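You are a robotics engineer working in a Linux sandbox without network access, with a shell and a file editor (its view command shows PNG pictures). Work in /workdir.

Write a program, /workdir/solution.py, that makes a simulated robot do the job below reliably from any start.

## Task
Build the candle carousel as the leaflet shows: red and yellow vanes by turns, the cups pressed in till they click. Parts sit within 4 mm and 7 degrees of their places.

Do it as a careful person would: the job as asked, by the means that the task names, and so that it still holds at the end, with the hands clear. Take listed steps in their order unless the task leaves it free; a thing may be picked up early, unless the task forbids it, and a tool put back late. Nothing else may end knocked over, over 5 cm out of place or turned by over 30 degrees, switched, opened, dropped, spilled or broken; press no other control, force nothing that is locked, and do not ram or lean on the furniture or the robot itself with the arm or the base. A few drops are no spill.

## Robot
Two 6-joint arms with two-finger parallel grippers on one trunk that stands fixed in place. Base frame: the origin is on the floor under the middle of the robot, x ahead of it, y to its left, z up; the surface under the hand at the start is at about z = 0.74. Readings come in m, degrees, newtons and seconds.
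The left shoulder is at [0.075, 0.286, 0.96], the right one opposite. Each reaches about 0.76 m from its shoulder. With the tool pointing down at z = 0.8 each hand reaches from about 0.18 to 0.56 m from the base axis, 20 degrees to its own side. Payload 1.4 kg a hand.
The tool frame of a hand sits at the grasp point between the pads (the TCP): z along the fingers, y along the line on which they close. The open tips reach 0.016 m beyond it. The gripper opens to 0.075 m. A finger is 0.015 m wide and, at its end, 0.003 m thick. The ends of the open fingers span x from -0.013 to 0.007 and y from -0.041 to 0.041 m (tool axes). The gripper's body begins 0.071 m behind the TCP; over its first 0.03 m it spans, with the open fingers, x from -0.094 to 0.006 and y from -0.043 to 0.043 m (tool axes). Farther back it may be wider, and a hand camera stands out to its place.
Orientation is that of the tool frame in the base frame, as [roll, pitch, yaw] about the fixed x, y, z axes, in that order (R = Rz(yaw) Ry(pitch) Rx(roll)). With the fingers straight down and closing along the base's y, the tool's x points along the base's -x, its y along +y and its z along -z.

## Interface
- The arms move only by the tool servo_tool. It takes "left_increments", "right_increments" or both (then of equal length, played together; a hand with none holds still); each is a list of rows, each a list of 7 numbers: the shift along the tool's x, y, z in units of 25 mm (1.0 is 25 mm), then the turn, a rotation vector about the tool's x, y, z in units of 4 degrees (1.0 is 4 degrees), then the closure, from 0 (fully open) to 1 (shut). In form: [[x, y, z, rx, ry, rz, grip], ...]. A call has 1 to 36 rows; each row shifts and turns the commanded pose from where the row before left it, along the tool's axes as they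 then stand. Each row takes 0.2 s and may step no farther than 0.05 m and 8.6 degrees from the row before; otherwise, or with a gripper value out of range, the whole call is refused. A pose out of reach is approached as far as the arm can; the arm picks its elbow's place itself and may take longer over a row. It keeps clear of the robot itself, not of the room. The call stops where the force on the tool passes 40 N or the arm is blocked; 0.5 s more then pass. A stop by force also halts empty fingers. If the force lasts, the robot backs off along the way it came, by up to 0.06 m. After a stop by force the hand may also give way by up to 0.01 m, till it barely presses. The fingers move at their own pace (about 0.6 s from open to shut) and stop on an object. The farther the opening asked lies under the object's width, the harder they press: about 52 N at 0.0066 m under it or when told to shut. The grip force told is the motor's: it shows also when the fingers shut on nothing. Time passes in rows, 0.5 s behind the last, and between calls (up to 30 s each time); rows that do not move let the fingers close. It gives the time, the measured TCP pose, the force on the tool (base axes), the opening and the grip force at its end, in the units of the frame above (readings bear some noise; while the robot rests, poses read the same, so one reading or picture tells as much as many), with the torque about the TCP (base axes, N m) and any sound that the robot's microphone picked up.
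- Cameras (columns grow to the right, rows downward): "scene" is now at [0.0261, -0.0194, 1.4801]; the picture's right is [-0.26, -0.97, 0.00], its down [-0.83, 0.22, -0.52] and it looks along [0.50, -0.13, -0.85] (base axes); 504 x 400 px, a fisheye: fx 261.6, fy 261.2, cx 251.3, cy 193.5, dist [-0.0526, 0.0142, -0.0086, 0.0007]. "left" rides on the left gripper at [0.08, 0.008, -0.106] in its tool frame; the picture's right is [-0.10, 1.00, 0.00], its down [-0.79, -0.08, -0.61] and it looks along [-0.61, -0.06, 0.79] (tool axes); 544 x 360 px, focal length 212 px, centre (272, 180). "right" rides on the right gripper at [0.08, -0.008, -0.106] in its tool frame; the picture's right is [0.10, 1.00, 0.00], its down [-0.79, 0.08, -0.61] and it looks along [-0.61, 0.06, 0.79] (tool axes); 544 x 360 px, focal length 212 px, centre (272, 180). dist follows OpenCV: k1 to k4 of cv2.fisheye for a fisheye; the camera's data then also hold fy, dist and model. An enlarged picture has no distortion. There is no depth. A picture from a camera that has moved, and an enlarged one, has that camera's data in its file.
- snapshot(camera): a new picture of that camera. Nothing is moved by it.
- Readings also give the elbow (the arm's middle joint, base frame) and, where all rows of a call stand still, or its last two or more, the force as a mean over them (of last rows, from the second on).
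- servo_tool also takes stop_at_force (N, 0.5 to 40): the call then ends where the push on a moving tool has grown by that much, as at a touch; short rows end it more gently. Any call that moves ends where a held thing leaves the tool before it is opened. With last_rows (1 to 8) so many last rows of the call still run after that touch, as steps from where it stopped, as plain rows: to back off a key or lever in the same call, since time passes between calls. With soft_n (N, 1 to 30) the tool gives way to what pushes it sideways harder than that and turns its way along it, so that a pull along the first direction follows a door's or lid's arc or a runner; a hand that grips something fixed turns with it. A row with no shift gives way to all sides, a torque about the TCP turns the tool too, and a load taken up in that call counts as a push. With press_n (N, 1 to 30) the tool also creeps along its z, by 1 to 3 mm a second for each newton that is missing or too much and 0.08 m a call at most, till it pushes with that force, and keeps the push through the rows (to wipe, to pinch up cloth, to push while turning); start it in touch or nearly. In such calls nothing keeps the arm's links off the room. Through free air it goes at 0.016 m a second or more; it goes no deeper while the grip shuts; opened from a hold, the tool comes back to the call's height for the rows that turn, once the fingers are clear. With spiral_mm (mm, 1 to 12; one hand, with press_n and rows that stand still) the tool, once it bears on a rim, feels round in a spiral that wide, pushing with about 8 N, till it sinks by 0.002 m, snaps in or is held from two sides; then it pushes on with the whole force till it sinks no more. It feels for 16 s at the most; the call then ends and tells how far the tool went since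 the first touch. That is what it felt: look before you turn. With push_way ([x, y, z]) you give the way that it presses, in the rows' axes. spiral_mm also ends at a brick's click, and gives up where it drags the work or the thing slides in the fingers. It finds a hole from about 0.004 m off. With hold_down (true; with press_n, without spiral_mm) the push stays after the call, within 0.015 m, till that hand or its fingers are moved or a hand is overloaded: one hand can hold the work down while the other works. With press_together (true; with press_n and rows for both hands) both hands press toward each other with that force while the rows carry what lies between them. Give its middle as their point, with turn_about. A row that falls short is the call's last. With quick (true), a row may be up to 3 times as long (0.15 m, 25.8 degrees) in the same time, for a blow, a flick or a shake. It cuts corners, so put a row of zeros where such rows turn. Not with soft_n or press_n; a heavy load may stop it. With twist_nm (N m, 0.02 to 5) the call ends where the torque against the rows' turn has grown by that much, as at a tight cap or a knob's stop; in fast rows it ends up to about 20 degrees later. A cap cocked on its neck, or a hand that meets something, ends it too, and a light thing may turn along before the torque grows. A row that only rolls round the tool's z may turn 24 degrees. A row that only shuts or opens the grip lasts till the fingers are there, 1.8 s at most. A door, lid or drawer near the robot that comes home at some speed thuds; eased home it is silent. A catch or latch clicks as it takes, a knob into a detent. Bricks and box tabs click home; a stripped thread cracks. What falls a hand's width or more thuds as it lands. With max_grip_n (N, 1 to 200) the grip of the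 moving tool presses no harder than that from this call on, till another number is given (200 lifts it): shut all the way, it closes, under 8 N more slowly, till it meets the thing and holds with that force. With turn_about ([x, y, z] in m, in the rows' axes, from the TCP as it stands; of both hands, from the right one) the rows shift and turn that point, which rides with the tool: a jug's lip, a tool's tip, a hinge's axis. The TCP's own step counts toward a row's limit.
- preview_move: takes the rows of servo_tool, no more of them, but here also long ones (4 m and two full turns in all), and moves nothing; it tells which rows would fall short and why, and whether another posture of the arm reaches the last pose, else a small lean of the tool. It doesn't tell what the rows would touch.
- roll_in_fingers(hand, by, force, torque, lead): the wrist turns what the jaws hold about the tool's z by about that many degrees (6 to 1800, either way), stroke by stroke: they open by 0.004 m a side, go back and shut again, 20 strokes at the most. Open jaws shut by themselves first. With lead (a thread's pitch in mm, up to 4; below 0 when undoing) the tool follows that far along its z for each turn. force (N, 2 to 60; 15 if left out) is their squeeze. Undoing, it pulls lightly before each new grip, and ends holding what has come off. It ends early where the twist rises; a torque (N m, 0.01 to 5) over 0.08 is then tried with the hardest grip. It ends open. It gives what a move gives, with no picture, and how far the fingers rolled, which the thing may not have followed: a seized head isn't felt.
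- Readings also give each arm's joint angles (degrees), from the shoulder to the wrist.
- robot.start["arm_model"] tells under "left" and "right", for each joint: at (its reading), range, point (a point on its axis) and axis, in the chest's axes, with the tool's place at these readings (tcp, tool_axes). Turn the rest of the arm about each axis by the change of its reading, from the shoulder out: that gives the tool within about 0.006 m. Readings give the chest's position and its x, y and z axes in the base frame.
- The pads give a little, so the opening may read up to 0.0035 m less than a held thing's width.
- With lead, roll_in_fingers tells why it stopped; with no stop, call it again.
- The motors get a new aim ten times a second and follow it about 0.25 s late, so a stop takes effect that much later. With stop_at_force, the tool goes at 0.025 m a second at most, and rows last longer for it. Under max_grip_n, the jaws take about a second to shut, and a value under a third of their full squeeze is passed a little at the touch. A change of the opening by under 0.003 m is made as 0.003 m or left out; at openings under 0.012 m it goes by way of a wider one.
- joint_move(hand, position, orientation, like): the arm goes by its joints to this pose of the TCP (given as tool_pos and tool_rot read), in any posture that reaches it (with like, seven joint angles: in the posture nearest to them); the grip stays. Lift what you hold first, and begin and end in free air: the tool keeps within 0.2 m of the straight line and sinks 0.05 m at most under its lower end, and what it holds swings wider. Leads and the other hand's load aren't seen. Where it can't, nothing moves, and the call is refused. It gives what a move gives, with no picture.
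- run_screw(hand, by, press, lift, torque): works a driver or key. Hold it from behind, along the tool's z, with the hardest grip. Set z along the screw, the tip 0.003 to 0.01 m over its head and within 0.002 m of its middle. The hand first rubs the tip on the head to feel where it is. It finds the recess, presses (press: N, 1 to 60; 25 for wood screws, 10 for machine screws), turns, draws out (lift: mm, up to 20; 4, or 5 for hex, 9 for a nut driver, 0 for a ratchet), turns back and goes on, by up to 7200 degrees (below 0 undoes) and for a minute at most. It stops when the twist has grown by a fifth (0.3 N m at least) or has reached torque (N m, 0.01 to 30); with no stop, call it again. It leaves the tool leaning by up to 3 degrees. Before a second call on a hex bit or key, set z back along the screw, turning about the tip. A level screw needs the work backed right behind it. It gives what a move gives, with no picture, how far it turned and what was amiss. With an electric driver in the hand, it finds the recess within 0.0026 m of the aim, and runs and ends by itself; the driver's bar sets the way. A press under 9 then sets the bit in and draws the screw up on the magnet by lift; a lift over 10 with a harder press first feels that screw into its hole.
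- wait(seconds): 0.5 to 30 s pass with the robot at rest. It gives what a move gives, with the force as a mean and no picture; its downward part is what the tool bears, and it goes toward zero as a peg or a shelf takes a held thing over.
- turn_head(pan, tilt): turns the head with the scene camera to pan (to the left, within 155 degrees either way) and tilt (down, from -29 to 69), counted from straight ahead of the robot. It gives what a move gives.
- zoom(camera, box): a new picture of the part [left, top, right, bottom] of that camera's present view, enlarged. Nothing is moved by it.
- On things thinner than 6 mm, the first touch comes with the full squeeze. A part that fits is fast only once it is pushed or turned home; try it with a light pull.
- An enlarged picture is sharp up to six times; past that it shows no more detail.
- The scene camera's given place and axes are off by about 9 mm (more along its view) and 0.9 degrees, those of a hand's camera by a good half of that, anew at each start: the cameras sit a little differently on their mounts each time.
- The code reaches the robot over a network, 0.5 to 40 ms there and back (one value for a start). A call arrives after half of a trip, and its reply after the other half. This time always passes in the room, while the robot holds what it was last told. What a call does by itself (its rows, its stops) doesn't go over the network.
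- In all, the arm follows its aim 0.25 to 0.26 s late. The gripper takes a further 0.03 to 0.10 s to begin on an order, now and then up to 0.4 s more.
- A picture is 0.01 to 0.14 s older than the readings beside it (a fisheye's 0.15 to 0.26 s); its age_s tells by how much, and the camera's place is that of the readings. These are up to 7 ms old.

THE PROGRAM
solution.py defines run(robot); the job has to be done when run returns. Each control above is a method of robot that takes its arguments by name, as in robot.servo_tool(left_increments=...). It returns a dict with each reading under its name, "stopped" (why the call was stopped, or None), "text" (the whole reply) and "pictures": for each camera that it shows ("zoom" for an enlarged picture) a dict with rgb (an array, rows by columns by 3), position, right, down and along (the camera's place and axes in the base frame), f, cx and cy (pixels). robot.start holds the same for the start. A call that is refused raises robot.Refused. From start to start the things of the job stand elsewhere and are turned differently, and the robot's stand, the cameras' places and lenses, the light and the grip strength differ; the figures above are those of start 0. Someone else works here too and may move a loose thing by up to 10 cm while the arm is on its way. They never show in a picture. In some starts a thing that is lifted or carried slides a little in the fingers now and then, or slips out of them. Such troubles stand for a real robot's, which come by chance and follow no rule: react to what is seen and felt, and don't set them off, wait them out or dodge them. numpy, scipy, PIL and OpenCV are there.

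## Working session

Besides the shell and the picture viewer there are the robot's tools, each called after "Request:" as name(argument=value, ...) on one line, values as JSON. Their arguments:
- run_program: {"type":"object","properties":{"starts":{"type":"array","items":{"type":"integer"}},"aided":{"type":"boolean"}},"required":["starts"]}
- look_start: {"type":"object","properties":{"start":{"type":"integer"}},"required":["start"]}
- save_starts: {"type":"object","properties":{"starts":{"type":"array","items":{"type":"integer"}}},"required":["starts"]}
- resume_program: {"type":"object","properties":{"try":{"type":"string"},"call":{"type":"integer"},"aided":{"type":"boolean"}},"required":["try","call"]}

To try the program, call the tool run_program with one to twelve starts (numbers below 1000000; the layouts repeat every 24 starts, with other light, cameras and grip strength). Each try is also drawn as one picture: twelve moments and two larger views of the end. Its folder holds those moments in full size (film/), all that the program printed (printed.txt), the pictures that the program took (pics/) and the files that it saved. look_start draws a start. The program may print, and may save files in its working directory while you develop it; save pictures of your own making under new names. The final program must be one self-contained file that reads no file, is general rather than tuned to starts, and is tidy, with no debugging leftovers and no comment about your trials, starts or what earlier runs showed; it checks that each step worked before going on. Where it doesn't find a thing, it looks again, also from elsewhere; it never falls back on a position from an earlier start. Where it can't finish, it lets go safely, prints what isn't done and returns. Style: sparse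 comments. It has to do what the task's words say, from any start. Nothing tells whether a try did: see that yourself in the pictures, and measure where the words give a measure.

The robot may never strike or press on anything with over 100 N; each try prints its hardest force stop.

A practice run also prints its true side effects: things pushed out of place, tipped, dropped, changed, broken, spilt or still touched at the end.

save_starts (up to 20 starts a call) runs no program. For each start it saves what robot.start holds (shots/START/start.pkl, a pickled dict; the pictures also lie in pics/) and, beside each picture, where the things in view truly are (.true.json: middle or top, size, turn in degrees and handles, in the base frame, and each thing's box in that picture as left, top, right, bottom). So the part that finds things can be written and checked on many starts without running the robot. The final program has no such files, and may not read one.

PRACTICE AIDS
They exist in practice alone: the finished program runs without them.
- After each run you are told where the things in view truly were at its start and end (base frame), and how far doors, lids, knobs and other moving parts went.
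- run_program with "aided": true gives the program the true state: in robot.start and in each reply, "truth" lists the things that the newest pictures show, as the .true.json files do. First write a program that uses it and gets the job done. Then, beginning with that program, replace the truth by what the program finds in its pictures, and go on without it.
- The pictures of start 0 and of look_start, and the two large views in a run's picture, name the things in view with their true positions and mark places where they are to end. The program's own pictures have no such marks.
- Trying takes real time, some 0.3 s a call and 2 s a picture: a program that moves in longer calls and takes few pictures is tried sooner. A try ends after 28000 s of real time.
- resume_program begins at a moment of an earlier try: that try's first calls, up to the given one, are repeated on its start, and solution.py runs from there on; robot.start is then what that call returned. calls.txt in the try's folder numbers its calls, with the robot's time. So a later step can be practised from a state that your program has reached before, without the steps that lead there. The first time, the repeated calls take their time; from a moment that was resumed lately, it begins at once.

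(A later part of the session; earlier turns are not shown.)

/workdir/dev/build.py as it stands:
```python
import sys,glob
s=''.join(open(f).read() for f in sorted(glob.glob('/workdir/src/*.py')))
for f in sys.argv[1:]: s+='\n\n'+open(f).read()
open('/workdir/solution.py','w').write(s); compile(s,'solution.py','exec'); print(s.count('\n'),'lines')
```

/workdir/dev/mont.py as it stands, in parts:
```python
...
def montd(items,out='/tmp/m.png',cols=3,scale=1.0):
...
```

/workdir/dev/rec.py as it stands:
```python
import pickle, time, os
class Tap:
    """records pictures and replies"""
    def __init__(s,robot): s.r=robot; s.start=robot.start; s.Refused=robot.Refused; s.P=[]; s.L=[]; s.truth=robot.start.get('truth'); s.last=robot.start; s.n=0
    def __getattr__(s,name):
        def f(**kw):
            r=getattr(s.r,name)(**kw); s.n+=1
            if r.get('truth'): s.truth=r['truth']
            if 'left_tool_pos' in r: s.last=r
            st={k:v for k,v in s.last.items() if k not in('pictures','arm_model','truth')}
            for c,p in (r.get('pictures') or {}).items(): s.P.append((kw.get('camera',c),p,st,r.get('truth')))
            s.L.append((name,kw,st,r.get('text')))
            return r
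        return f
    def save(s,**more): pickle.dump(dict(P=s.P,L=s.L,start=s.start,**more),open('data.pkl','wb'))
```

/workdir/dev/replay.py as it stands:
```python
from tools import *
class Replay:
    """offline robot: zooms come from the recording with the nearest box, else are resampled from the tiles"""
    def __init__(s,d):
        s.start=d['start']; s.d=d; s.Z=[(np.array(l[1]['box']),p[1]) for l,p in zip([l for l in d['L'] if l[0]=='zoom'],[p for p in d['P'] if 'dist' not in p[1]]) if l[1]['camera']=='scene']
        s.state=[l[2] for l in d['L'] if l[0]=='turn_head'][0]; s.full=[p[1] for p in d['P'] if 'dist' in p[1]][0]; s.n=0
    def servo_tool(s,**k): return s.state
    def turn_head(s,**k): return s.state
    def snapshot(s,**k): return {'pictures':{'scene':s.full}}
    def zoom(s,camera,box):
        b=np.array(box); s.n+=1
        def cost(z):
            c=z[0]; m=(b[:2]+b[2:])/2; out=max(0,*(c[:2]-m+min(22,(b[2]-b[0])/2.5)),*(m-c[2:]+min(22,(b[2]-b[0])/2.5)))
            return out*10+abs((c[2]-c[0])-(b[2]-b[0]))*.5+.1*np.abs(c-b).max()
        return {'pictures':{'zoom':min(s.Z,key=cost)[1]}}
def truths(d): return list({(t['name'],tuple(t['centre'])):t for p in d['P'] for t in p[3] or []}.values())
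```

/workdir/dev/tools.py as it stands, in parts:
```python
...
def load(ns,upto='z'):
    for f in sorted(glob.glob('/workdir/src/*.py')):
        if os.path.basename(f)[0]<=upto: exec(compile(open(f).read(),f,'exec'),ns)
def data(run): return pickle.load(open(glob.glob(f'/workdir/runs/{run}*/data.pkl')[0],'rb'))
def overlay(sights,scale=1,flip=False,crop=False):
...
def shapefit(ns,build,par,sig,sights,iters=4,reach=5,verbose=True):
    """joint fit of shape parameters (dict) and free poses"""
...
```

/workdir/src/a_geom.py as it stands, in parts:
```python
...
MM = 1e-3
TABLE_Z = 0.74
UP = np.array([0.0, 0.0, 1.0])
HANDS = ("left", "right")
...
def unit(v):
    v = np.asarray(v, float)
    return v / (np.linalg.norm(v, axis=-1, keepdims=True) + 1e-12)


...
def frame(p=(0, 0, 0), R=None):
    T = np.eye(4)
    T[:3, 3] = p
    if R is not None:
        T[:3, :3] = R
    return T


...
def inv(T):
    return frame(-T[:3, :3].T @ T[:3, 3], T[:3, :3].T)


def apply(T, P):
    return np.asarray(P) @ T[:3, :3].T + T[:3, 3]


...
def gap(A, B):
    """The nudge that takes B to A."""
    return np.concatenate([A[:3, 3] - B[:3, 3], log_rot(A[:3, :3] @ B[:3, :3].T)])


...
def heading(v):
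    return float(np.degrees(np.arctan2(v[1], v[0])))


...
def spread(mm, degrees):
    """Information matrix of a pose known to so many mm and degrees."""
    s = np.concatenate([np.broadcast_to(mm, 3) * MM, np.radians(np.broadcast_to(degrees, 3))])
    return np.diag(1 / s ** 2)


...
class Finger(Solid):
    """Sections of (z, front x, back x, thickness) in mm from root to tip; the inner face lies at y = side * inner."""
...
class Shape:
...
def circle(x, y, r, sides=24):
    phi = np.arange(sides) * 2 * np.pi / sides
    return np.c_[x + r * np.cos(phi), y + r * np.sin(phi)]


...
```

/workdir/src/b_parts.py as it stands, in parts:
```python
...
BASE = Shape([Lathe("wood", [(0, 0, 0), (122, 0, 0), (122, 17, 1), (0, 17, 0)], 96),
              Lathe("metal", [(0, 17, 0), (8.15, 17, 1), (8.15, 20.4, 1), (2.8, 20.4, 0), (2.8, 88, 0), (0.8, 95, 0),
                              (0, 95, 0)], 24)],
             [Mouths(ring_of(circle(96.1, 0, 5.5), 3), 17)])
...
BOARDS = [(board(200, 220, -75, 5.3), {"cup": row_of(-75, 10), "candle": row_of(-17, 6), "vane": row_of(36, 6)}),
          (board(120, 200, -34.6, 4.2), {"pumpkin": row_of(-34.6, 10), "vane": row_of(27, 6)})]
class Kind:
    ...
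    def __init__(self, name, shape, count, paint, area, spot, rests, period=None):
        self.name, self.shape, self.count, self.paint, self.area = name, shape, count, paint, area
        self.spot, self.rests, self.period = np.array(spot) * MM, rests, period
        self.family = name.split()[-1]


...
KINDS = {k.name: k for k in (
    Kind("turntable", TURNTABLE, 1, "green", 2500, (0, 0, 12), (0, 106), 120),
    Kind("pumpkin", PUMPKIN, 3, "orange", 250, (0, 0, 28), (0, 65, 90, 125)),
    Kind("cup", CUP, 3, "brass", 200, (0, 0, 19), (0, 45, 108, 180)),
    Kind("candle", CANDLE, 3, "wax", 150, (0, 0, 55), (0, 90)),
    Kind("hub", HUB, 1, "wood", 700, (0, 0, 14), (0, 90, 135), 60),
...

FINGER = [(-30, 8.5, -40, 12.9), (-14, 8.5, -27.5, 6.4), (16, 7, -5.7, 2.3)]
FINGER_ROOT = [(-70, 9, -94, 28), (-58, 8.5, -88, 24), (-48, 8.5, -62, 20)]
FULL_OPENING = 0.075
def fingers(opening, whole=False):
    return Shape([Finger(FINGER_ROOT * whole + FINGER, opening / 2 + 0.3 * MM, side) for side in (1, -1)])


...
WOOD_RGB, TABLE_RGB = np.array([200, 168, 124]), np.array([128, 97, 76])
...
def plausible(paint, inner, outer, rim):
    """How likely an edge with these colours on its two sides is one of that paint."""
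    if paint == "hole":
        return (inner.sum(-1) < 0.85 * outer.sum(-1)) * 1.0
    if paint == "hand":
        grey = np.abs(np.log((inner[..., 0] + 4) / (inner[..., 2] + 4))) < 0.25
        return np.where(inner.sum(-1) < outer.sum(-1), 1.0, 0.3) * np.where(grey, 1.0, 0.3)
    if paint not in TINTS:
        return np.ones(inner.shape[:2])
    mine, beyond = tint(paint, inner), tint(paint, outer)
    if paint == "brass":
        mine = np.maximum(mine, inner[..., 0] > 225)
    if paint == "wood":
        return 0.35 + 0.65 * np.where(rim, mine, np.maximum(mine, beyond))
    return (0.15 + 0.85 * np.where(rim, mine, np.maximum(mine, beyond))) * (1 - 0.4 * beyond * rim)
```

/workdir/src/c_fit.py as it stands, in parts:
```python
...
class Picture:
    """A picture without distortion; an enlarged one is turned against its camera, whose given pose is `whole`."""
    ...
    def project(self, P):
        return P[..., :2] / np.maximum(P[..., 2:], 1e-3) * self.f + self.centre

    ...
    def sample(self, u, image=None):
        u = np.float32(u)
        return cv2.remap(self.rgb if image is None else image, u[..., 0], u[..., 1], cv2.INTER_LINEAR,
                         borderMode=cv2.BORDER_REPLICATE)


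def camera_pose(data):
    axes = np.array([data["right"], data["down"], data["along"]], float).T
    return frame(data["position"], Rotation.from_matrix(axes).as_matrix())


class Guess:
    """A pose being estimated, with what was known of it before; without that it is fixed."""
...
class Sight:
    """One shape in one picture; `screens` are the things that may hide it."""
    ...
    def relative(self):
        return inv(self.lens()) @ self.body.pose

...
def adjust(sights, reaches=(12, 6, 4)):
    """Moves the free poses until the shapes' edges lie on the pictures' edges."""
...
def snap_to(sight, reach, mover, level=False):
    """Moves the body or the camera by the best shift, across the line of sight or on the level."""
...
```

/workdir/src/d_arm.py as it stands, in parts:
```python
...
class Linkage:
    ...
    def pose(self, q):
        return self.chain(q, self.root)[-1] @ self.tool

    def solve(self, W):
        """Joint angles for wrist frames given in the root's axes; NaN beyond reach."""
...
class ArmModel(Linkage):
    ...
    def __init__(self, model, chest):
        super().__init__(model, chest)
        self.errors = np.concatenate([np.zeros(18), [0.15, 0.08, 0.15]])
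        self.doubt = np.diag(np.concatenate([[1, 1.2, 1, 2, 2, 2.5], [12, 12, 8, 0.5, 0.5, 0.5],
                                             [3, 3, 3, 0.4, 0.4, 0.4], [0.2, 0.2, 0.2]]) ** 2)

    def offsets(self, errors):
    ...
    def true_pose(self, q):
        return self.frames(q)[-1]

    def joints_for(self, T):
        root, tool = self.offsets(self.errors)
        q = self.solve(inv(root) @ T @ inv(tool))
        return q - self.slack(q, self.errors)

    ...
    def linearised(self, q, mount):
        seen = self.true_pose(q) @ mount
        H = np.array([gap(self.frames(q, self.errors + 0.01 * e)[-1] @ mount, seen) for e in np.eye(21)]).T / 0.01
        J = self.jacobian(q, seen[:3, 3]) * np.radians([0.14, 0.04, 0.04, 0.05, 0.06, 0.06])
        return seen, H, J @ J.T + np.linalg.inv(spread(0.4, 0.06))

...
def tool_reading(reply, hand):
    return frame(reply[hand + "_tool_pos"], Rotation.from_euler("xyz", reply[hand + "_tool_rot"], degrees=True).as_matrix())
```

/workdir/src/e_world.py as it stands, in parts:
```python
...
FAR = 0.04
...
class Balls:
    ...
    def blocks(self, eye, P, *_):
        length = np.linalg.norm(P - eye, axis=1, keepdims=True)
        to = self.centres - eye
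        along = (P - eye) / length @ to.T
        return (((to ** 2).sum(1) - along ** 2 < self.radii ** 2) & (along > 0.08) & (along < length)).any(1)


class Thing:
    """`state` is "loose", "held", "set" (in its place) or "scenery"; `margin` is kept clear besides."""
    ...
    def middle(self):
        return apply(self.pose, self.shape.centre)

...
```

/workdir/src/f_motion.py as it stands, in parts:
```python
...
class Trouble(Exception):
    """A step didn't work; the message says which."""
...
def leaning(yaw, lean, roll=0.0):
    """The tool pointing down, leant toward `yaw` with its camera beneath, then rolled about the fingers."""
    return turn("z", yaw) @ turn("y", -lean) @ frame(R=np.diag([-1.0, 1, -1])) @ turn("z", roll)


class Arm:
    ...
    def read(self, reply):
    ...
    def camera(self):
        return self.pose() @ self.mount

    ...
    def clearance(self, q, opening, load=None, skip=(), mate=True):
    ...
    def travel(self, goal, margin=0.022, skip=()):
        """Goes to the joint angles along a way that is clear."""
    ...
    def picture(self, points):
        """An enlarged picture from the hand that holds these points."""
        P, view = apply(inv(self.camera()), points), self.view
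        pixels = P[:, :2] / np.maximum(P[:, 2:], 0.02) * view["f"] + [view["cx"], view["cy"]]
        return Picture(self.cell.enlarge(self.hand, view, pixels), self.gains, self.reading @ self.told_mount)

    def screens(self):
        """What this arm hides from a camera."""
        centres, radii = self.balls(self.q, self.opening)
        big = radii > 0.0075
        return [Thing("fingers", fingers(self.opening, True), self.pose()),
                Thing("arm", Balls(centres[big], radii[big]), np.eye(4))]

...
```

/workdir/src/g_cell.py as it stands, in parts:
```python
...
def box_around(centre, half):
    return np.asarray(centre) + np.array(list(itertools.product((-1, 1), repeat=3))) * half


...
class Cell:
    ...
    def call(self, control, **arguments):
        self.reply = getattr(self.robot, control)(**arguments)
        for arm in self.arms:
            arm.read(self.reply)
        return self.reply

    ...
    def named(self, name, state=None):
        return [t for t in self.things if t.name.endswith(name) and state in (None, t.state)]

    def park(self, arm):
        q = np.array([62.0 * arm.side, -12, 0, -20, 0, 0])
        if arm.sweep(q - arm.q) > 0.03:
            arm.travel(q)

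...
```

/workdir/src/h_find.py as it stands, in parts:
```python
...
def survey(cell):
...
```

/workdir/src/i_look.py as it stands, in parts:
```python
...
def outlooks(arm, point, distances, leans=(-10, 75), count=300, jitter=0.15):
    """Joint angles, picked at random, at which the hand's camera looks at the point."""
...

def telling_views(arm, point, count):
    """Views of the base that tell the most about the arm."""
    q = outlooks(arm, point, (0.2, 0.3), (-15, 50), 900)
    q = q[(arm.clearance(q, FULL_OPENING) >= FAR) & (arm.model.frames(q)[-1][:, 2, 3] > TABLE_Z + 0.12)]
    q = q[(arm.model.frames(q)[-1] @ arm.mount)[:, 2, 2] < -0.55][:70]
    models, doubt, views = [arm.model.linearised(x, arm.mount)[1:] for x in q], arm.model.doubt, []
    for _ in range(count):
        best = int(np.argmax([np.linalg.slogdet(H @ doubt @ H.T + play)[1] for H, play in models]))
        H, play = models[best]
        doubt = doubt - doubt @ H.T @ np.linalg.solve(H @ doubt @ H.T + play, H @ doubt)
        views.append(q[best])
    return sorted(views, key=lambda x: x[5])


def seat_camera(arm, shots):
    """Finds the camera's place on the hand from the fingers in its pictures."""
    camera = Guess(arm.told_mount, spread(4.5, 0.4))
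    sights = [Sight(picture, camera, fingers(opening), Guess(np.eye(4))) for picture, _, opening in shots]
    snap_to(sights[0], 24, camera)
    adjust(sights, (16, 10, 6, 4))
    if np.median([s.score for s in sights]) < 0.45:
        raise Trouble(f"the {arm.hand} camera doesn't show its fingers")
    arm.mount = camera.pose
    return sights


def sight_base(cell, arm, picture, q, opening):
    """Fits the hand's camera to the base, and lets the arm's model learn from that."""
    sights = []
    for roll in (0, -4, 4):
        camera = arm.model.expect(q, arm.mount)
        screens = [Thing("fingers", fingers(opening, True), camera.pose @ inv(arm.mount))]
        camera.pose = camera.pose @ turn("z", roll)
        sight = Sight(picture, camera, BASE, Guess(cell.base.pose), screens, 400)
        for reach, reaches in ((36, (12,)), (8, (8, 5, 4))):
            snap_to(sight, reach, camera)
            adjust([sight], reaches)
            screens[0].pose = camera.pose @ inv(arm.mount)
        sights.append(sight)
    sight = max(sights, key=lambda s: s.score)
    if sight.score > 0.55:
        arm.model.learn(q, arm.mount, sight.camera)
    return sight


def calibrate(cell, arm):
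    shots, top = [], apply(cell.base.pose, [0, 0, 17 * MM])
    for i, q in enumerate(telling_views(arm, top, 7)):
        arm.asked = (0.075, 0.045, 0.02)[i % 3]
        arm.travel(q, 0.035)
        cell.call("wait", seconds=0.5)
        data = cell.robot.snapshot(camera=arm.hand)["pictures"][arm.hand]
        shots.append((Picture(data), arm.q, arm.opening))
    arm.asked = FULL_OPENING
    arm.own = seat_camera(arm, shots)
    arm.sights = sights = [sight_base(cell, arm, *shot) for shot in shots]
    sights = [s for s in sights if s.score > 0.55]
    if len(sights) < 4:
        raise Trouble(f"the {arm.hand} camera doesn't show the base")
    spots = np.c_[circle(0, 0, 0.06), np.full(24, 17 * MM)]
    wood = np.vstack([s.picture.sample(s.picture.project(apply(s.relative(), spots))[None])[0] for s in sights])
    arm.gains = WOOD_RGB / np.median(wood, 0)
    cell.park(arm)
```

```bash
cd /workdir/dev && cat ../runs/014_start1/fine.txt; cat > a_.py <<'E'
from replay import *
load(globals(),'i')
ims=[]
for run,h in (('014_start1','left'),('014_start4','right')):
    d=data(run); P=[p for p in d['P'] if p[0]==h][:7]
    class A: pass
    a=A(); a.hand=h; a.told_mount=inv(tool_reading(d['start'],h))@camera_pose(d['start']['pictures'][h])
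    S=seat_camera(a,[(Picture(p[1]),None,p[2][h+'_opening']) for p in P]); print([p[2][h+'_opening'] for p in P])
    for i in (0,4,5): ims.append((run,overlay([S[i]])))
montd(ims,cols=3)
E
python3 a_.py
```

```text
0.4,0.7,2.7/0.2 0.6,0.4,2.5/0.3 1.2,0.5,2.4/0.4 1.0,0.1,1.4/0.4 -1.6,-1.6,-0.4/0.4 -0.7,-1.0,-0.2/0.2 0.2,-0.5,0.7/0.2
-1.0,3.3,3.4/0.6 0.2,1.5,2.0/0.4 0.8,-0.4,0.5/0.2 0.8,-0.4,0.2/0.1 0.7,-0.4,0.2/0.1 0.8,-0.4,0.0/0.1 0.7,-0.5,0.1/0.1
-1.7,2.4,1.5/0.3 -1.4,-0.1,-0.5/0.3 -0.6,-1.0,-1.2/0.6 2.1,0.4,-0.7/0.3 -0.2,-1.1,-3.1/0.3 -0.1,-1.4,-3.0/0.4 -0.9,-1.7,-2.6/0.6
-0.1,-1.5,-1.2/0.5 1.8,-0.4,0.2/0.3 1.1,0.4,0.2/0.3 0.2,-0.3,0.5/0.2 0.2,-0.4,0.4/0.1 0.6,0.4,0.8/0.3 0.6,0.4,0.7/0.2
-0.9,-0.6,0.3/0.3 -0.1,-0.1,-0.4/0.4 0.4,0.0,-0.2/0.3 0.4,0.0,-0.2/0.3 1.6,1.5,0.6/0.4 -0.0,0.4,-1.0/0.1 -0.0,0.4,-1.0/0.1
0.8,-0.1,-1.9/0.2 0.3,-0.5,-2.2/0.4 0.0,-0.4,-1.9/0.2 0.3,-0.2,-0.2/0.0 0.2,-0.2,-0.2/0.0 -0.6,0.1,0.2/0.1 -0.5,-0.0,0.1/0.1
-1.8,1.2,5.8/0.8 -1.2,1.6,1.0/0.1 0.2,0.7,1.1/0.1 0.5,0.5,1.0/0.1 0.4,-0.5,0.3/0.3 0.5,-0.8,0.4/0.2 0.3,-0.7,-0.4/0.1
-0.7,1.5,0.1/0.2 -0.4,0.8,-0.0/0.2 -0.3,0.4,-0.0/0.2 -0.7,-0.3,-2.3/0.2 -0.3,-0.8,-2.4/0.2 -1.0,-1.3,-2.6/0.2 0.1,-0.4,-0.5/0.3
0.6,-0.9,1.8/0.3 0.8,1.3,-0.0/0.2 0.8,1.4,0.1/0.2 0.0,0.9,-0.9/0.2 -0.9,0.3,-1.7/0.2 -1.3,0.3,-1.9/0.4 -1.1,0.0,-2.0/0.3
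-2.6,-0.3,-1.7/0.4 -0.7,-0.2,-0.7/0.1 -0.0,-0.9,-0.6/0.3 0.2,-0.8,0.2/0.1 0.6,-0.6,0.6/0.1 1.0,-0.6,0.5/0.1 0.9,-0.4,0.7/0.1
3.8,-0.1,-0.3/0.3 -0.1,-1.0,-0.4/0.4 -0.6,0.4,-0.5/0.4 -0.3,0.8,-0.3/0.4 -0.3,1.0,0.3/0.4 -0.5,0.8,0.0/0.3 -1.6,0.8,-0.9/0.1
2.4,1.7,0.8/0.1 -1.7,-0.2,-0.1/0.6 -1.5,-0.3,0.3/0.3 -1.0,-0.2,0.4/0.0 -0.9,-0.3,0.2/0.2 1.1,1.1,1.6/1.0 -0.8,0.0,-0.0/0.3
-0.3,-0.2,-2.5/0.3 -0.3,-0.1,-2.3/0.3 -0.3,-0.2,-2.1/0.3 0.3,0.1,-1.9/0.3 0.9,-0.3,-1.0/0.3 1.9,-0.2,-0.0/0.3 1.1,-0.4,-0.2/0.2
-0.4,-4.2,-3.5/0.5 -0.5,-0.8,-0.5/0.4 -0.1,-0.6,-0.2/0.4 0.9,0.9,1.3/0.3 0.8,1.0,2.2/0.4 0.9,0.4,1.4/0.4 0.8,0.6,1.5/0.4
-1.1,-1.4,2.0/0.3 0.3,-0.3,2.7/0.4 -0.1,-0.4,-0.1/0.3 -0.2,-0.1,-0.2/0.3 -0.0,0.4,-0.3/0.1 -0.2,0.7,-0.4/0.2 -0.3,0.7,-0.3/0.1
-0.6,1.7,-1.2/0.2 -0.3,1.3,-1.2/0.4 0.2,0.8,-0.9/0.2 0.2,0.2,-1.3/0.2 0.1,0.6,-1.1/0.2 0.2,0.2,0.4/0.3 -0.0,0.1,0.1/0.2[0.075, 0.0451, 0.02, 0.0745, 0.0444, 0.0205, 0.0745]
[0.075, 0.0451, 0.02, 0.075, 0.0451, 0.02, 0.0746]
```

View /tmp/m.png

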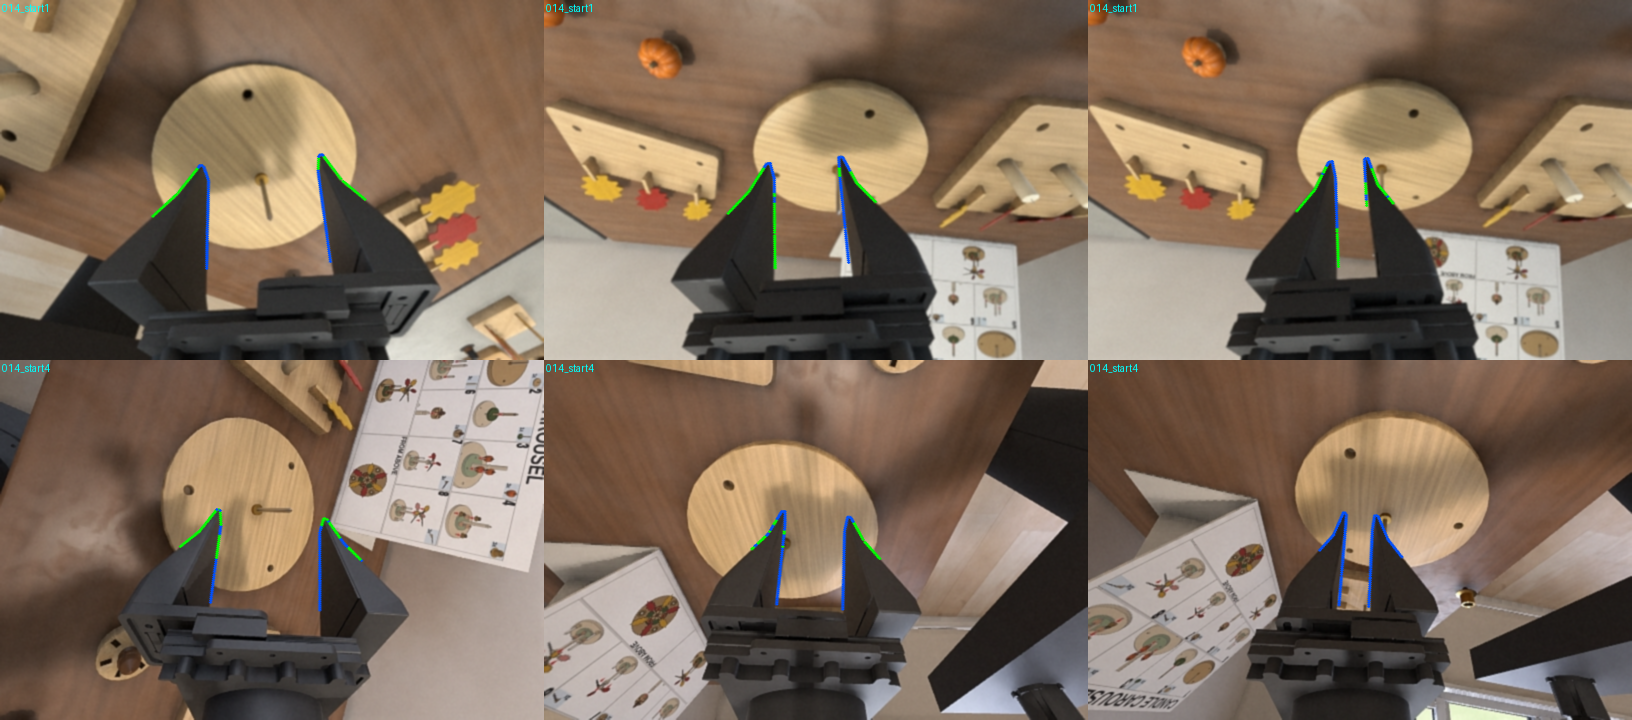

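```bash
cd /workdir/dev && python3 - <<'E'
s=open('/workdir/src/b_parts.py').read()
s=s.replace('''        grey = np.abs(np.log((inner[..., 0] + 4) / (inner[..., 2] + 4))) < 0.25
''','''        grey = np.abs(inner[..., 0] - inner[..., 2]) < 15 + 0.25 * inner[..., 0]
''')
open('/workdir/src/b_parts.py','w').write(s)
E
cat > fit_finger2.py <<'E'
from replay import *
load(globals(),'i')
def build(p,op):
    sec=[(p['z1'],p['f1'],p['b1'],p['t1']),(p['z2'],p['f2'],p['b2'],p['t2']),(p['z3'],p['f3'],p['b3'],p['t3'])]
    return Shape([Finger(sec,op/2+p['o']*MM,s) for s in (1,-1)])
par=dict(z1=-30,f1=8.5,b1=-40,t1=12.9,z2=-14,f2=8.5,b2=-27.5,t2=6.4,z3=16,f3=7,b3=-5.7,t3=2.3,o=0.3)
SS=[];G=[]
def group(h,start,shots):
    g=Guess(inv(tool_reading(start,h))@camera_pose(start['pictures'][h]),spread(6,0.4)); S=[]
    for c,op in shots:
        s=Sight(Picture(c),g,build(par,op),Guess(np.eye(4))); s.key=op; s.name=h; S.append(s)
    snap_to(S[0],24,g); adjust(S,(16,10,6,4)); SS.extend(S); G.append(g); print(np.array([s.score for s in S]),end='')
for run in sys.argv[1:]:
    d=data(run)
    for h in HANDS: group(h,d['start'],[(p[1],round(p[2][h+'_opening'],4)) for p in d['P'] if p[0]==h][:7])
for st in range(12):
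    d=pickle.load(open(f'../shots/{st}/start.pkl','rb'))
    if st not in (1,4):
        for h in HANDS: group(h,d,[(d['pictures'][h],0.075)])
def stat():
    E=np.array([gap(g.pose,g.prior) for g in G])*([1000]*3+[57.3]*3); print(); print(E[:4]); print(E.mean(0),E.std(0))
stat()
for r in (6,4,4): par=shapefit(globals(),build,par,{'*':3,'z3':0,'z1':0,'o':0.5,'f3':.3},SS,reach=r)
stat()
montd([(s.name,overlay([s],scale=3,crop=True)) for s in [SS[i] for i in (0,4,5,21,25,26)]],cols=3,scale=.75)
E
python3 fit_finger2.py 014_start1 014_start4
```

```text
[0.96 0.95 0.88 0.95 0.9  0.87 0.95][0.92 0.94 0.87 0.95 0.93 0.87 0.95][0.96 0.94 0.89 0.96 0.92 0.86 0.95][0.91 0.92 0.91 0.97 0.92 0.9  0.93][0.93][0.95][0.95][0.97][0.94][0.97][0.95][0.96][0.94][0.96][0.95][0.94][0.94][0.96][0.95][0.96][0.94][0.97][0.96][0.97]
[[ -1.16   5.57   3.7   -0.72   1.08  -0.04]
 [ -3.4    0.92   1.62   0.31   1.35   0.16]
 [ -3.42   0.93   3.84  -0.25   0.94   0.12]
 [  9.89  -0.13 -17.37   0.17   0.31  -0.  ]]
[-1.08  0.75  0.99 -0.03  0.43 -0.  ] [4.89 2.59 5.72 0.25 0.29 0.14]
score 0.95 f1=9.22(0.36) b1=-37.43(0.35) t1=12.80(0.23) z2=-13.25(0.34) f2=8.54(0.34) b2=-27.52(0.38) t2=6.56(0.11) f3=6.92(0.29) b3=-6.12(0.34) t3=2.50(0.06) o=0.76(0.03)
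score 0.95 f1=9.18(0.34) b1=-37.20(0.33) t1=12.81(0.20) z2=-13.19(0.29) f2=8.52(0.32) b2=-27.24(0.36) t2=6.55(0.09) f3=6.86(0.29) b3=-5.94(0.32) t3=2.55(0.05) o=0.71(0.03)
score 0.95 f1=9.14(0.34) b1=-37.23(0.33) t1=12.80(0.20) z2=-13.18(0.29) f2=8.48(0.32) b2=-27.28(0.36) t2=6.54(0.09) f3=6.81(0.29) b3=-5.97(0.32) t3=2.56(0.05) o=0.71(0.03)

[[  1.32   6.12   3.31  -0.67   0.32   0.12]
 [ -1.01   0.77   1.02   0.32   0.68   0.12]
 [ -0.86   1.13   3.36  -0.25   0.14   0.16]
 [ 12.79  -0.32 -18.11   0.19  -0.44  -0.05]]
[ 0.83  0.75  0.14 -0.03 -0.02 -0.01] [4.94 2.7  5.81 0.29 0.3  0.19]
```

View /tmp/m.png

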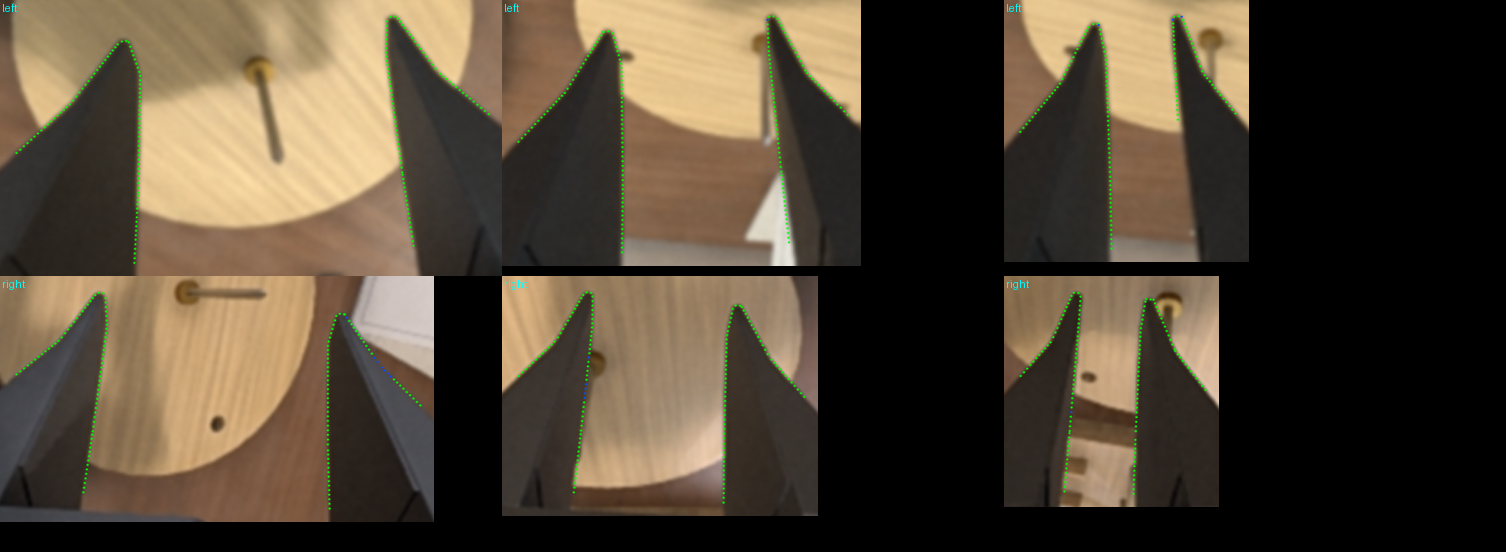

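```bash
cd /workdir && python3 - <<'E'
s=open('src/b_parts.py').read()
s=s.replace("FINGER = [(-30, 8.5, -40, 12.9), (-14, 8.5, -27.5, 6.4), (16, 7, -5.7, 2.3)]","FINGER = [(-30, 9.1, -37.2, 12.8), (-13.2, 8.5, -27.3, 6.5), (16, 6.8, -6, 2.55)]")
s=s.replace("opening / 2 + 0.3 * MM","opening / 2 + 0.7 * MM")
open('src/b_parts.py','w').write(s)
s=open('src/d_arm.py').read()
s=s.replace('''        super().__init__(model, chest)
        self.errors =''','''        super().__init__(model, chest)
        self.forget()

    def forget(self):
        self.errors =''').replace("[12, 12, 8, 0.5, 0.5, 0.5]","[22, 18, 6, 0.5, 0.5, 0.8]").replace("[3, 3, 3, 0.4, 0.4, 0.4]","[2, 2, 2, 0.4, 0.4, 0.4]")
open('src/d_arm.py','w').write(s)
s=open('src/i_look.py').read()
a=s.index('def telling_views'); b=s.index('def seat_camera'); c=s.index('def calibrate')
s=s[:a]+'''def telling_views(arm, point, count):
    """Views of the base that tell the most about the arm."""
    q = outlooks(arm, point, (0.2, 0.3), (-15, 50), 900)
    tools = arm.model.true_pose(q)
    q = q[(tools[:, 2, 3] > TABLE_Z + 0.12) & ((tools @ arm.mount)[:, 2, 2] < -0.55)]
    q = q[arm.clearance(q, FULL_OPENING) >= FAR][:70]
    models, doubt, views = [arm.model.linearised(x, arm.mount)[1:] for x in q], arm.model.doubt, []
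    for _ in range(count):
        best = int(np.argmax([np.linalg.slogdet(H @ doubt @ H.T + play)[1] for H, play in models]))
        H, play = models[best]
        doubt = doubt - doubt @ H.T @ np.linalg.solve(H @ doubt @ H.T + play, H @ doubt)
        views.append(q[best])
    return sorted(views, key=lambda x: x[5])


'''+s[b:c].replace("    camera = Guess(arm.told_mount, spread(4.5, 0.4))","    camera = Guess(arm.told_mount, spread(6, 0.4))").replace("(36, (12,))","(48, (12,))").replace("    return sights\n","").replace("< 0.45","< 0.6")+'''def calibrate(cell, arm):
    """Learns where the hand and its camera truly are, first from one high view of the base, then from several."""
    shots, top = [], apply(cell.base.pose, [0, 0, 17 * MM])
    way = unit((top - arm.model.root[:3, 3]) * [1, 1, 0])
    first = arm.model.joints_for(frame(arm.model.root[:3, 3] * [1, 1, 0] + 0.33 * way + 1.0 * UP) @ leaning(heading(way), 0))
    for count in (1, 6):
        for i, q in enumerate(telling_views(arm, top, count) if shots else [first]):
            arm.asked = (0.075, 0.045, 0.02)[i % 3]
            arm.travel(q, 0.035)
            cell.call("wait", seconds=0.5)
            shots.append((Picture(cell.robot.snapshot(camera=arm.hand)["pictures"][arm.hand]), arm.q, arm.opening))
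        seat_camera(arm, shots)
        arm.model.forget()
        arm.sights = [sight_base(cell, arm, *shot) for shot in shots]
        sights = [s for s in arm.sights if s.score > 0.5]
    if len(sights) < 4:
        raise Trouble(f"the {arm.hand} camera doesn't show the base")
    spots = np.c_[circle(0, 0, 0.06), np.full(24, 17 * MM)]
    wood = np.vstack([s.picture.sample(s.picture.project(apply(s.relative(), spots))[None])[0] for s in sights])
    arm.gains, arm.asked = WOOD_RGB / np.median(wood, 0), FULL_OPENING
    cell.park(arm)
'''
s=s.replace("if sight.score > 0.55:","if sight.score > 0.5:")
open('src/i_look.py','w').write(s)
E
cat > dev/x_close.py <<'E'
def run(robot):
    robot=Tap(robot); c=Cell(robot); np.set_printoptions(precision=2,suppress=True,linewidth=170); V=[]
    try:
        survey(c)
        for a in c.arms:
            calibrate(c,a); print(a.hand,np.array([s.score for s in a.sights]))
        for name in ('pumpkin','cup','candle','hub','turntable','yellow vane','red vane'):
            for n,t in enumerate(c.named(name)[:1 if name=='candle' else 3]):
                if 'vane' in name and t.holder: continue
                a=c.arms[int(t.middle()[1]<0)]
                for k,p in enumerate([t.middle()] if name!='turntable' else [apply(t.pose,[0,0,.01]),apply(t.pose,[0,0,.175])]):
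                    q=outlooks(a,p,(.17,.22),(-10,70),500,.1); q=q[a.clearance(q,.075)>.018]; C=a.model.true_pose(q)@a.mount
                    vis=[not any(s.shape.blocks(apply(inv(s.pose),T[:3,3]),apply(inv(s.pose),p[None]))[0] for s in c.things if s is not t) for T in C]
                    q,C=q[vis],C[vis]; D=unit(C[:,:3,3]-p)
                    if not len(q): continue
                    pick=[int(np.argmin(D[:,2]))]
                    for _ in range(2): pick.append(int(np.argmin((D@D[pick].T).max(1))))
                    for i in pick:
                        try: a.travel(q[i])
                        except Trouble as e: print(e); continue
                        c.call('wait',seconds=.5)
                        V.append((name,n,t.pose,a.camera(),a.picture(box_around(p,t.shape.radius*.8 if name!='turntable' else (.05,.02)[k])),[s for s in c.screens(a.camera()[:3,3],p,.06,[t]) if s.name!='arm'],a.pose()))
            for a in c.arms: c.park(a)
    finally: robot.save(V=[(n,i,T,C,p.__dict__,[(s.name,s.pose) for s in sc],tool) for n,i,T,C,p,sc,tool in V])
E
python3 dev/build.py dev/rec.py dev/x_close.py
```

```text
1488 lines
```

Request:
run_program(starts=[6,8], aided=true)

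```text
start 6: the program ran to its end; ended at 260 s after 182 calls; force stops 0; side effects: none; picture: runs/015_start6/film.png
truly, at the start (base frame, m): carousel base middle [0.494, -0.006, 0.789], turned -77.0 degrees; carousel turntable middle [0.406, -0.489, 0.836], turned -69.0 degrees; peg pumpkin middle [0.339, -0.309, 0.765], turned 18.0 degrees; slim candle middle [0.467, 0.344, 0.787], turned -87.0 degrees; peg pumpkin middle [0.403, -0.366, 0.765], turned 145.0 degrees; slim candle middle [0.47, 0.269, 0.787], turned -87.0 degrees; peg pumpkin middle [0.429, -0.245, 0.754], turned -108.0 degrees; slim candle middle [0.473, 0.194, 0.787], turned -87.0 degrees; fan hub middle [0.365, -0.21, 0.764], turned -83.0 degrees; red leaf vane middle [0.545, 0.464, 0.747], turned -11.0 degrees; yellow leaf vane middle [0.579, 0.198, 0.767], turned 3.0 degrees; red leaf vane middle [0.576, 0.273, 0.767], turned 3.0 degrees; yellow leaf vane middle [0.772, -0.174, 0.747], turned 26.0 degrees; red leaf vane middle [0.607, -0.296, 0.766], turned -6.0 degrees; yellow leaf vane middle [0.713, -0.336, 0.747], turned -64.0 degrees; candle cup middle [0.354, 0.432, 0.757], turned 133.0 degrees
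truly, at the end (base frame, m): carousel base middle [0.494, -0.006, 0.789], turned -77.0 degrees; carousel turntable middle [0.406, -0.489, 0.836], turned -69.0 degrees; peg pumpkin middle [0.339, -0.309, 0.765], turned 18.0 degrees; slim candle middle [0.467, 0.344, 0.787], turned -87.0 degrees; peg pumpkin middle [0.403, -0.366, 0.765], turned 145.0 degrees; slim candle middle [0.47, 0.269, 0.787], turned -87.0 degrees; peg pumpkin middle [0.429, -0.245, 0.754], turned -108.0 degrees; slim candle middle [0.473, 0.194, 0.787], turned -87.0 degrees; fan hub middle [0.365, -0.21, 0.764], turned -83.0 degrees; red leaf vane middle [0.545, 0.464, 0.747], turned -11.0 degrees; yellow leaf vane middle [0.579, 0.198, 0.767], turned 3.0 degrees; red leaf vane middle [0.576, 0.273, 0.767], turned 3.0 degrees; yellow leaf vane middle [0.772, -0.174, 0.747], turned 26.0 degrees; red leaf vane middle [0.607, -0.296, 0.766], turned -6.0 degrees; yellow leaf vane middle [0.713, -0.336, 0.747], turned -64.0 degrees; candle cup middle [0.354, 0.432, 0.757], turned 133.0 degrees
left [0.85 0.96 0.95 0.94 0.86 0.85 0.9 ]
right [0.84 0.88 0.9  0.86 0.86 0.85 0.82]

start 8: the program ran to its end; ended at 314 s after 180 calls; force stops 0; side effects: none; picture: runs/015_start8/film.png
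truly, at the start (base frame, m): carousel base middle [0.487, -0.004, 0.789], turned -88.0 degrees; carousel turntable middle [0.38, -0.453, 0.836], turned -12.0 degrees; peg pumpkin middle [0.505, -0.225, 0.775], turned -90.0 degrees; slim candle middle [0.514, 0.337, 0.787], turned -84.0 degrees; peg pumpkin middle [0.404, -0.2, 0.765], turned -163.0 degrees; slim candle middle [0.522, 0.263, 0.787], turned -84.0 degrees; peg pumpkin middle [0.539, -0.452, 0.765], turned 108.0 degrees; slim candle middle [0.529, 0.188, 0.787], turned -84.0 degrees; fan hub middle [0.308, -0.237, 0.764], turned -118.0 degrees; red leaf vane middle [0.529, 0.479, 0.747], turned 27.0 degrees; yellow leaf vane middle [0.635, 0.199, 0.767], turned 6.0 degrees; red leaf vane middle [0.627, 0.274, 0.767], turned 6.0 degrees; yellow leaf vane middle [0.701, -0.135, 0.747], turned 104.0 degrees; red leaf vane middle [0.724, -0.247, 0.747], turned 33.0 degrees; yellow leaf vane middle [0.756, -0.388, 0.748], turned -137.0 degrees; candle cup middle [0.471, 0.383, 0.756], turned 62.0 degrees
truly, at the end (base frame, m): carousel base middle [0.487, -0.004, 0.789], turned -88.0 degrees; carousel turntable middle [0.38, -0.453, 0.836], turned -12.0 degrees; peg pumpkin middle [0.505, -0.225, 0.775], turned -90.0 degrees; slim candle middle [0.514, 0.337, 0.787], turned -84.0 degrees; peg pumpkin middle [0.404, -0.2, 0.765], turned -163.0 degrees; slim candle middle [0.522, 0.263, 0.787], turned -84.0 degrees; peg pumpkin middle [0.539, -0.452, 0.765], turned 108.0 degrees; slim candle middle [0.529, 0.188, 0.787], turned -84.0 degrees; fan hub middle [0.308, -0.237, 0.764], turned -118.0 degrees; red leaf vane middle [0.529, 0.479, 0.747], turned 27.0 degrees; yellow leaf vane middle [0.635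, 0.199, 0.767], turned 6.0 degrees; red leaf vane middle [0.627, 0.274, 0.767], turned 6.0 degrees; yellow leaf vane middle [0.701, -0.135, 0.747], turned 104.0 degrees; red leaf vane middle [0.724, -0.247, 0.747], turned 33.0 degrees; yellow leaf vane middle [0.756, -0.388, 0.748], turned -137.0 degrees; candle cup middle [0.471, 0.383, 0.756], turned 62.0 degrees
left [0.8  0.92 0.87 0.84 0.81 0.81 0.84]
right [0.81 0.87 0.84 0.84 0.79 0.78 0.76]
```

```bash
cd /workdir/dev && cat > close.py <<'E'
from replay import *
load(globals(),'i')
def views(run):
    out=[]
    for n,i,T,C,pd,sc,tool in data(run)['V']:
        p=Picture.__new__(Picture); p.__dict__=pd
        S=[Thing(nm,KINDS[nm].shape if nm in KINDS else BASE if nm=='base' else fingers(.075,True) if nm=='fingers' else BOARDS[int(P[1,3]<0)][0],P) for nm,P in sc]
        out.append((n,i,T,C,p,S))
    return out
def upright(im,C,n=256):
    up=C[:3,:3].T@UP; a=np.degrees(np.arctan2(up[0],-up[1])); h,w=im.shape[:2]
    M=cv2.getRotationMatrix2D((w/2,h/2),a,n/h); M[:,2]+=np.array([n,n])/2-[w/2,h/2]
    return cv2.warpAffine(im,M,(n,n),flags=cv2.INTER_AREA)
if __name__=='__main__':
    ims=[]
    for run in ('015_start6','015_start8'):
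        for n,i,T,C,p,S in views(run):
            if n in sys.argv[1:]: ims.append((f'{run[-1]} {n}{i}',upright(np.uint8(np.clip(p.rgb,0,255)),C)))
    montd(ims,cols=6)
E
python3 close.py pumpkin candle
```

```text
(no output)
```

View /tmp/m.png

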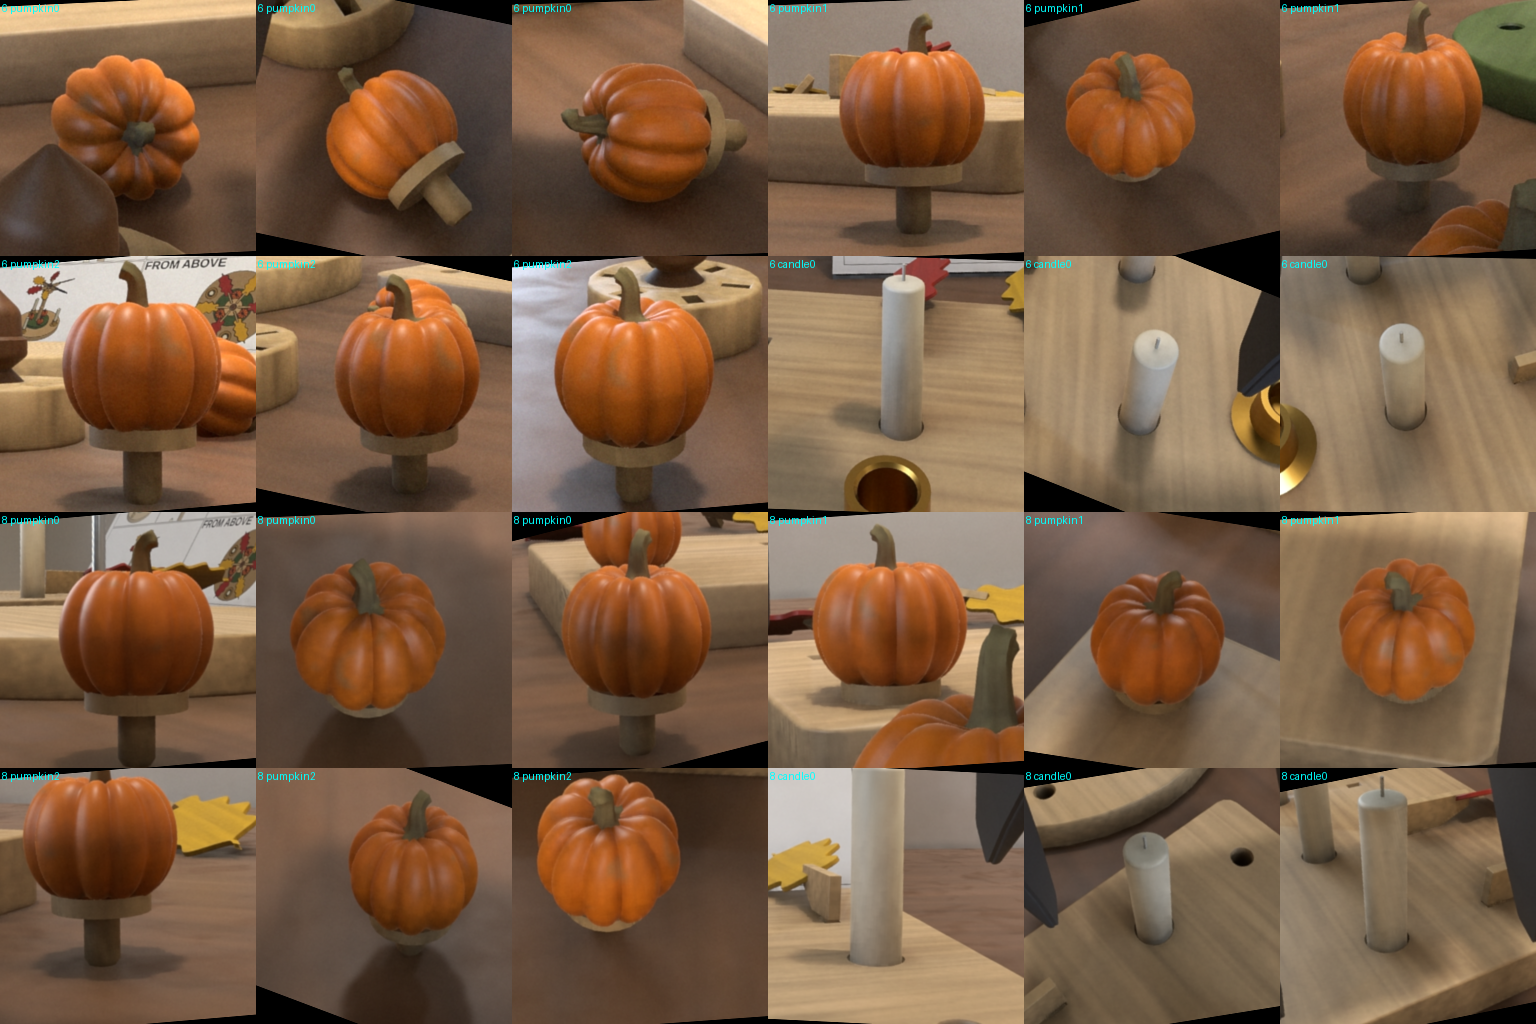

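```bash
cd /workdir/dev && python3 close.py cup turntable hub
```

```text
(no output)
```

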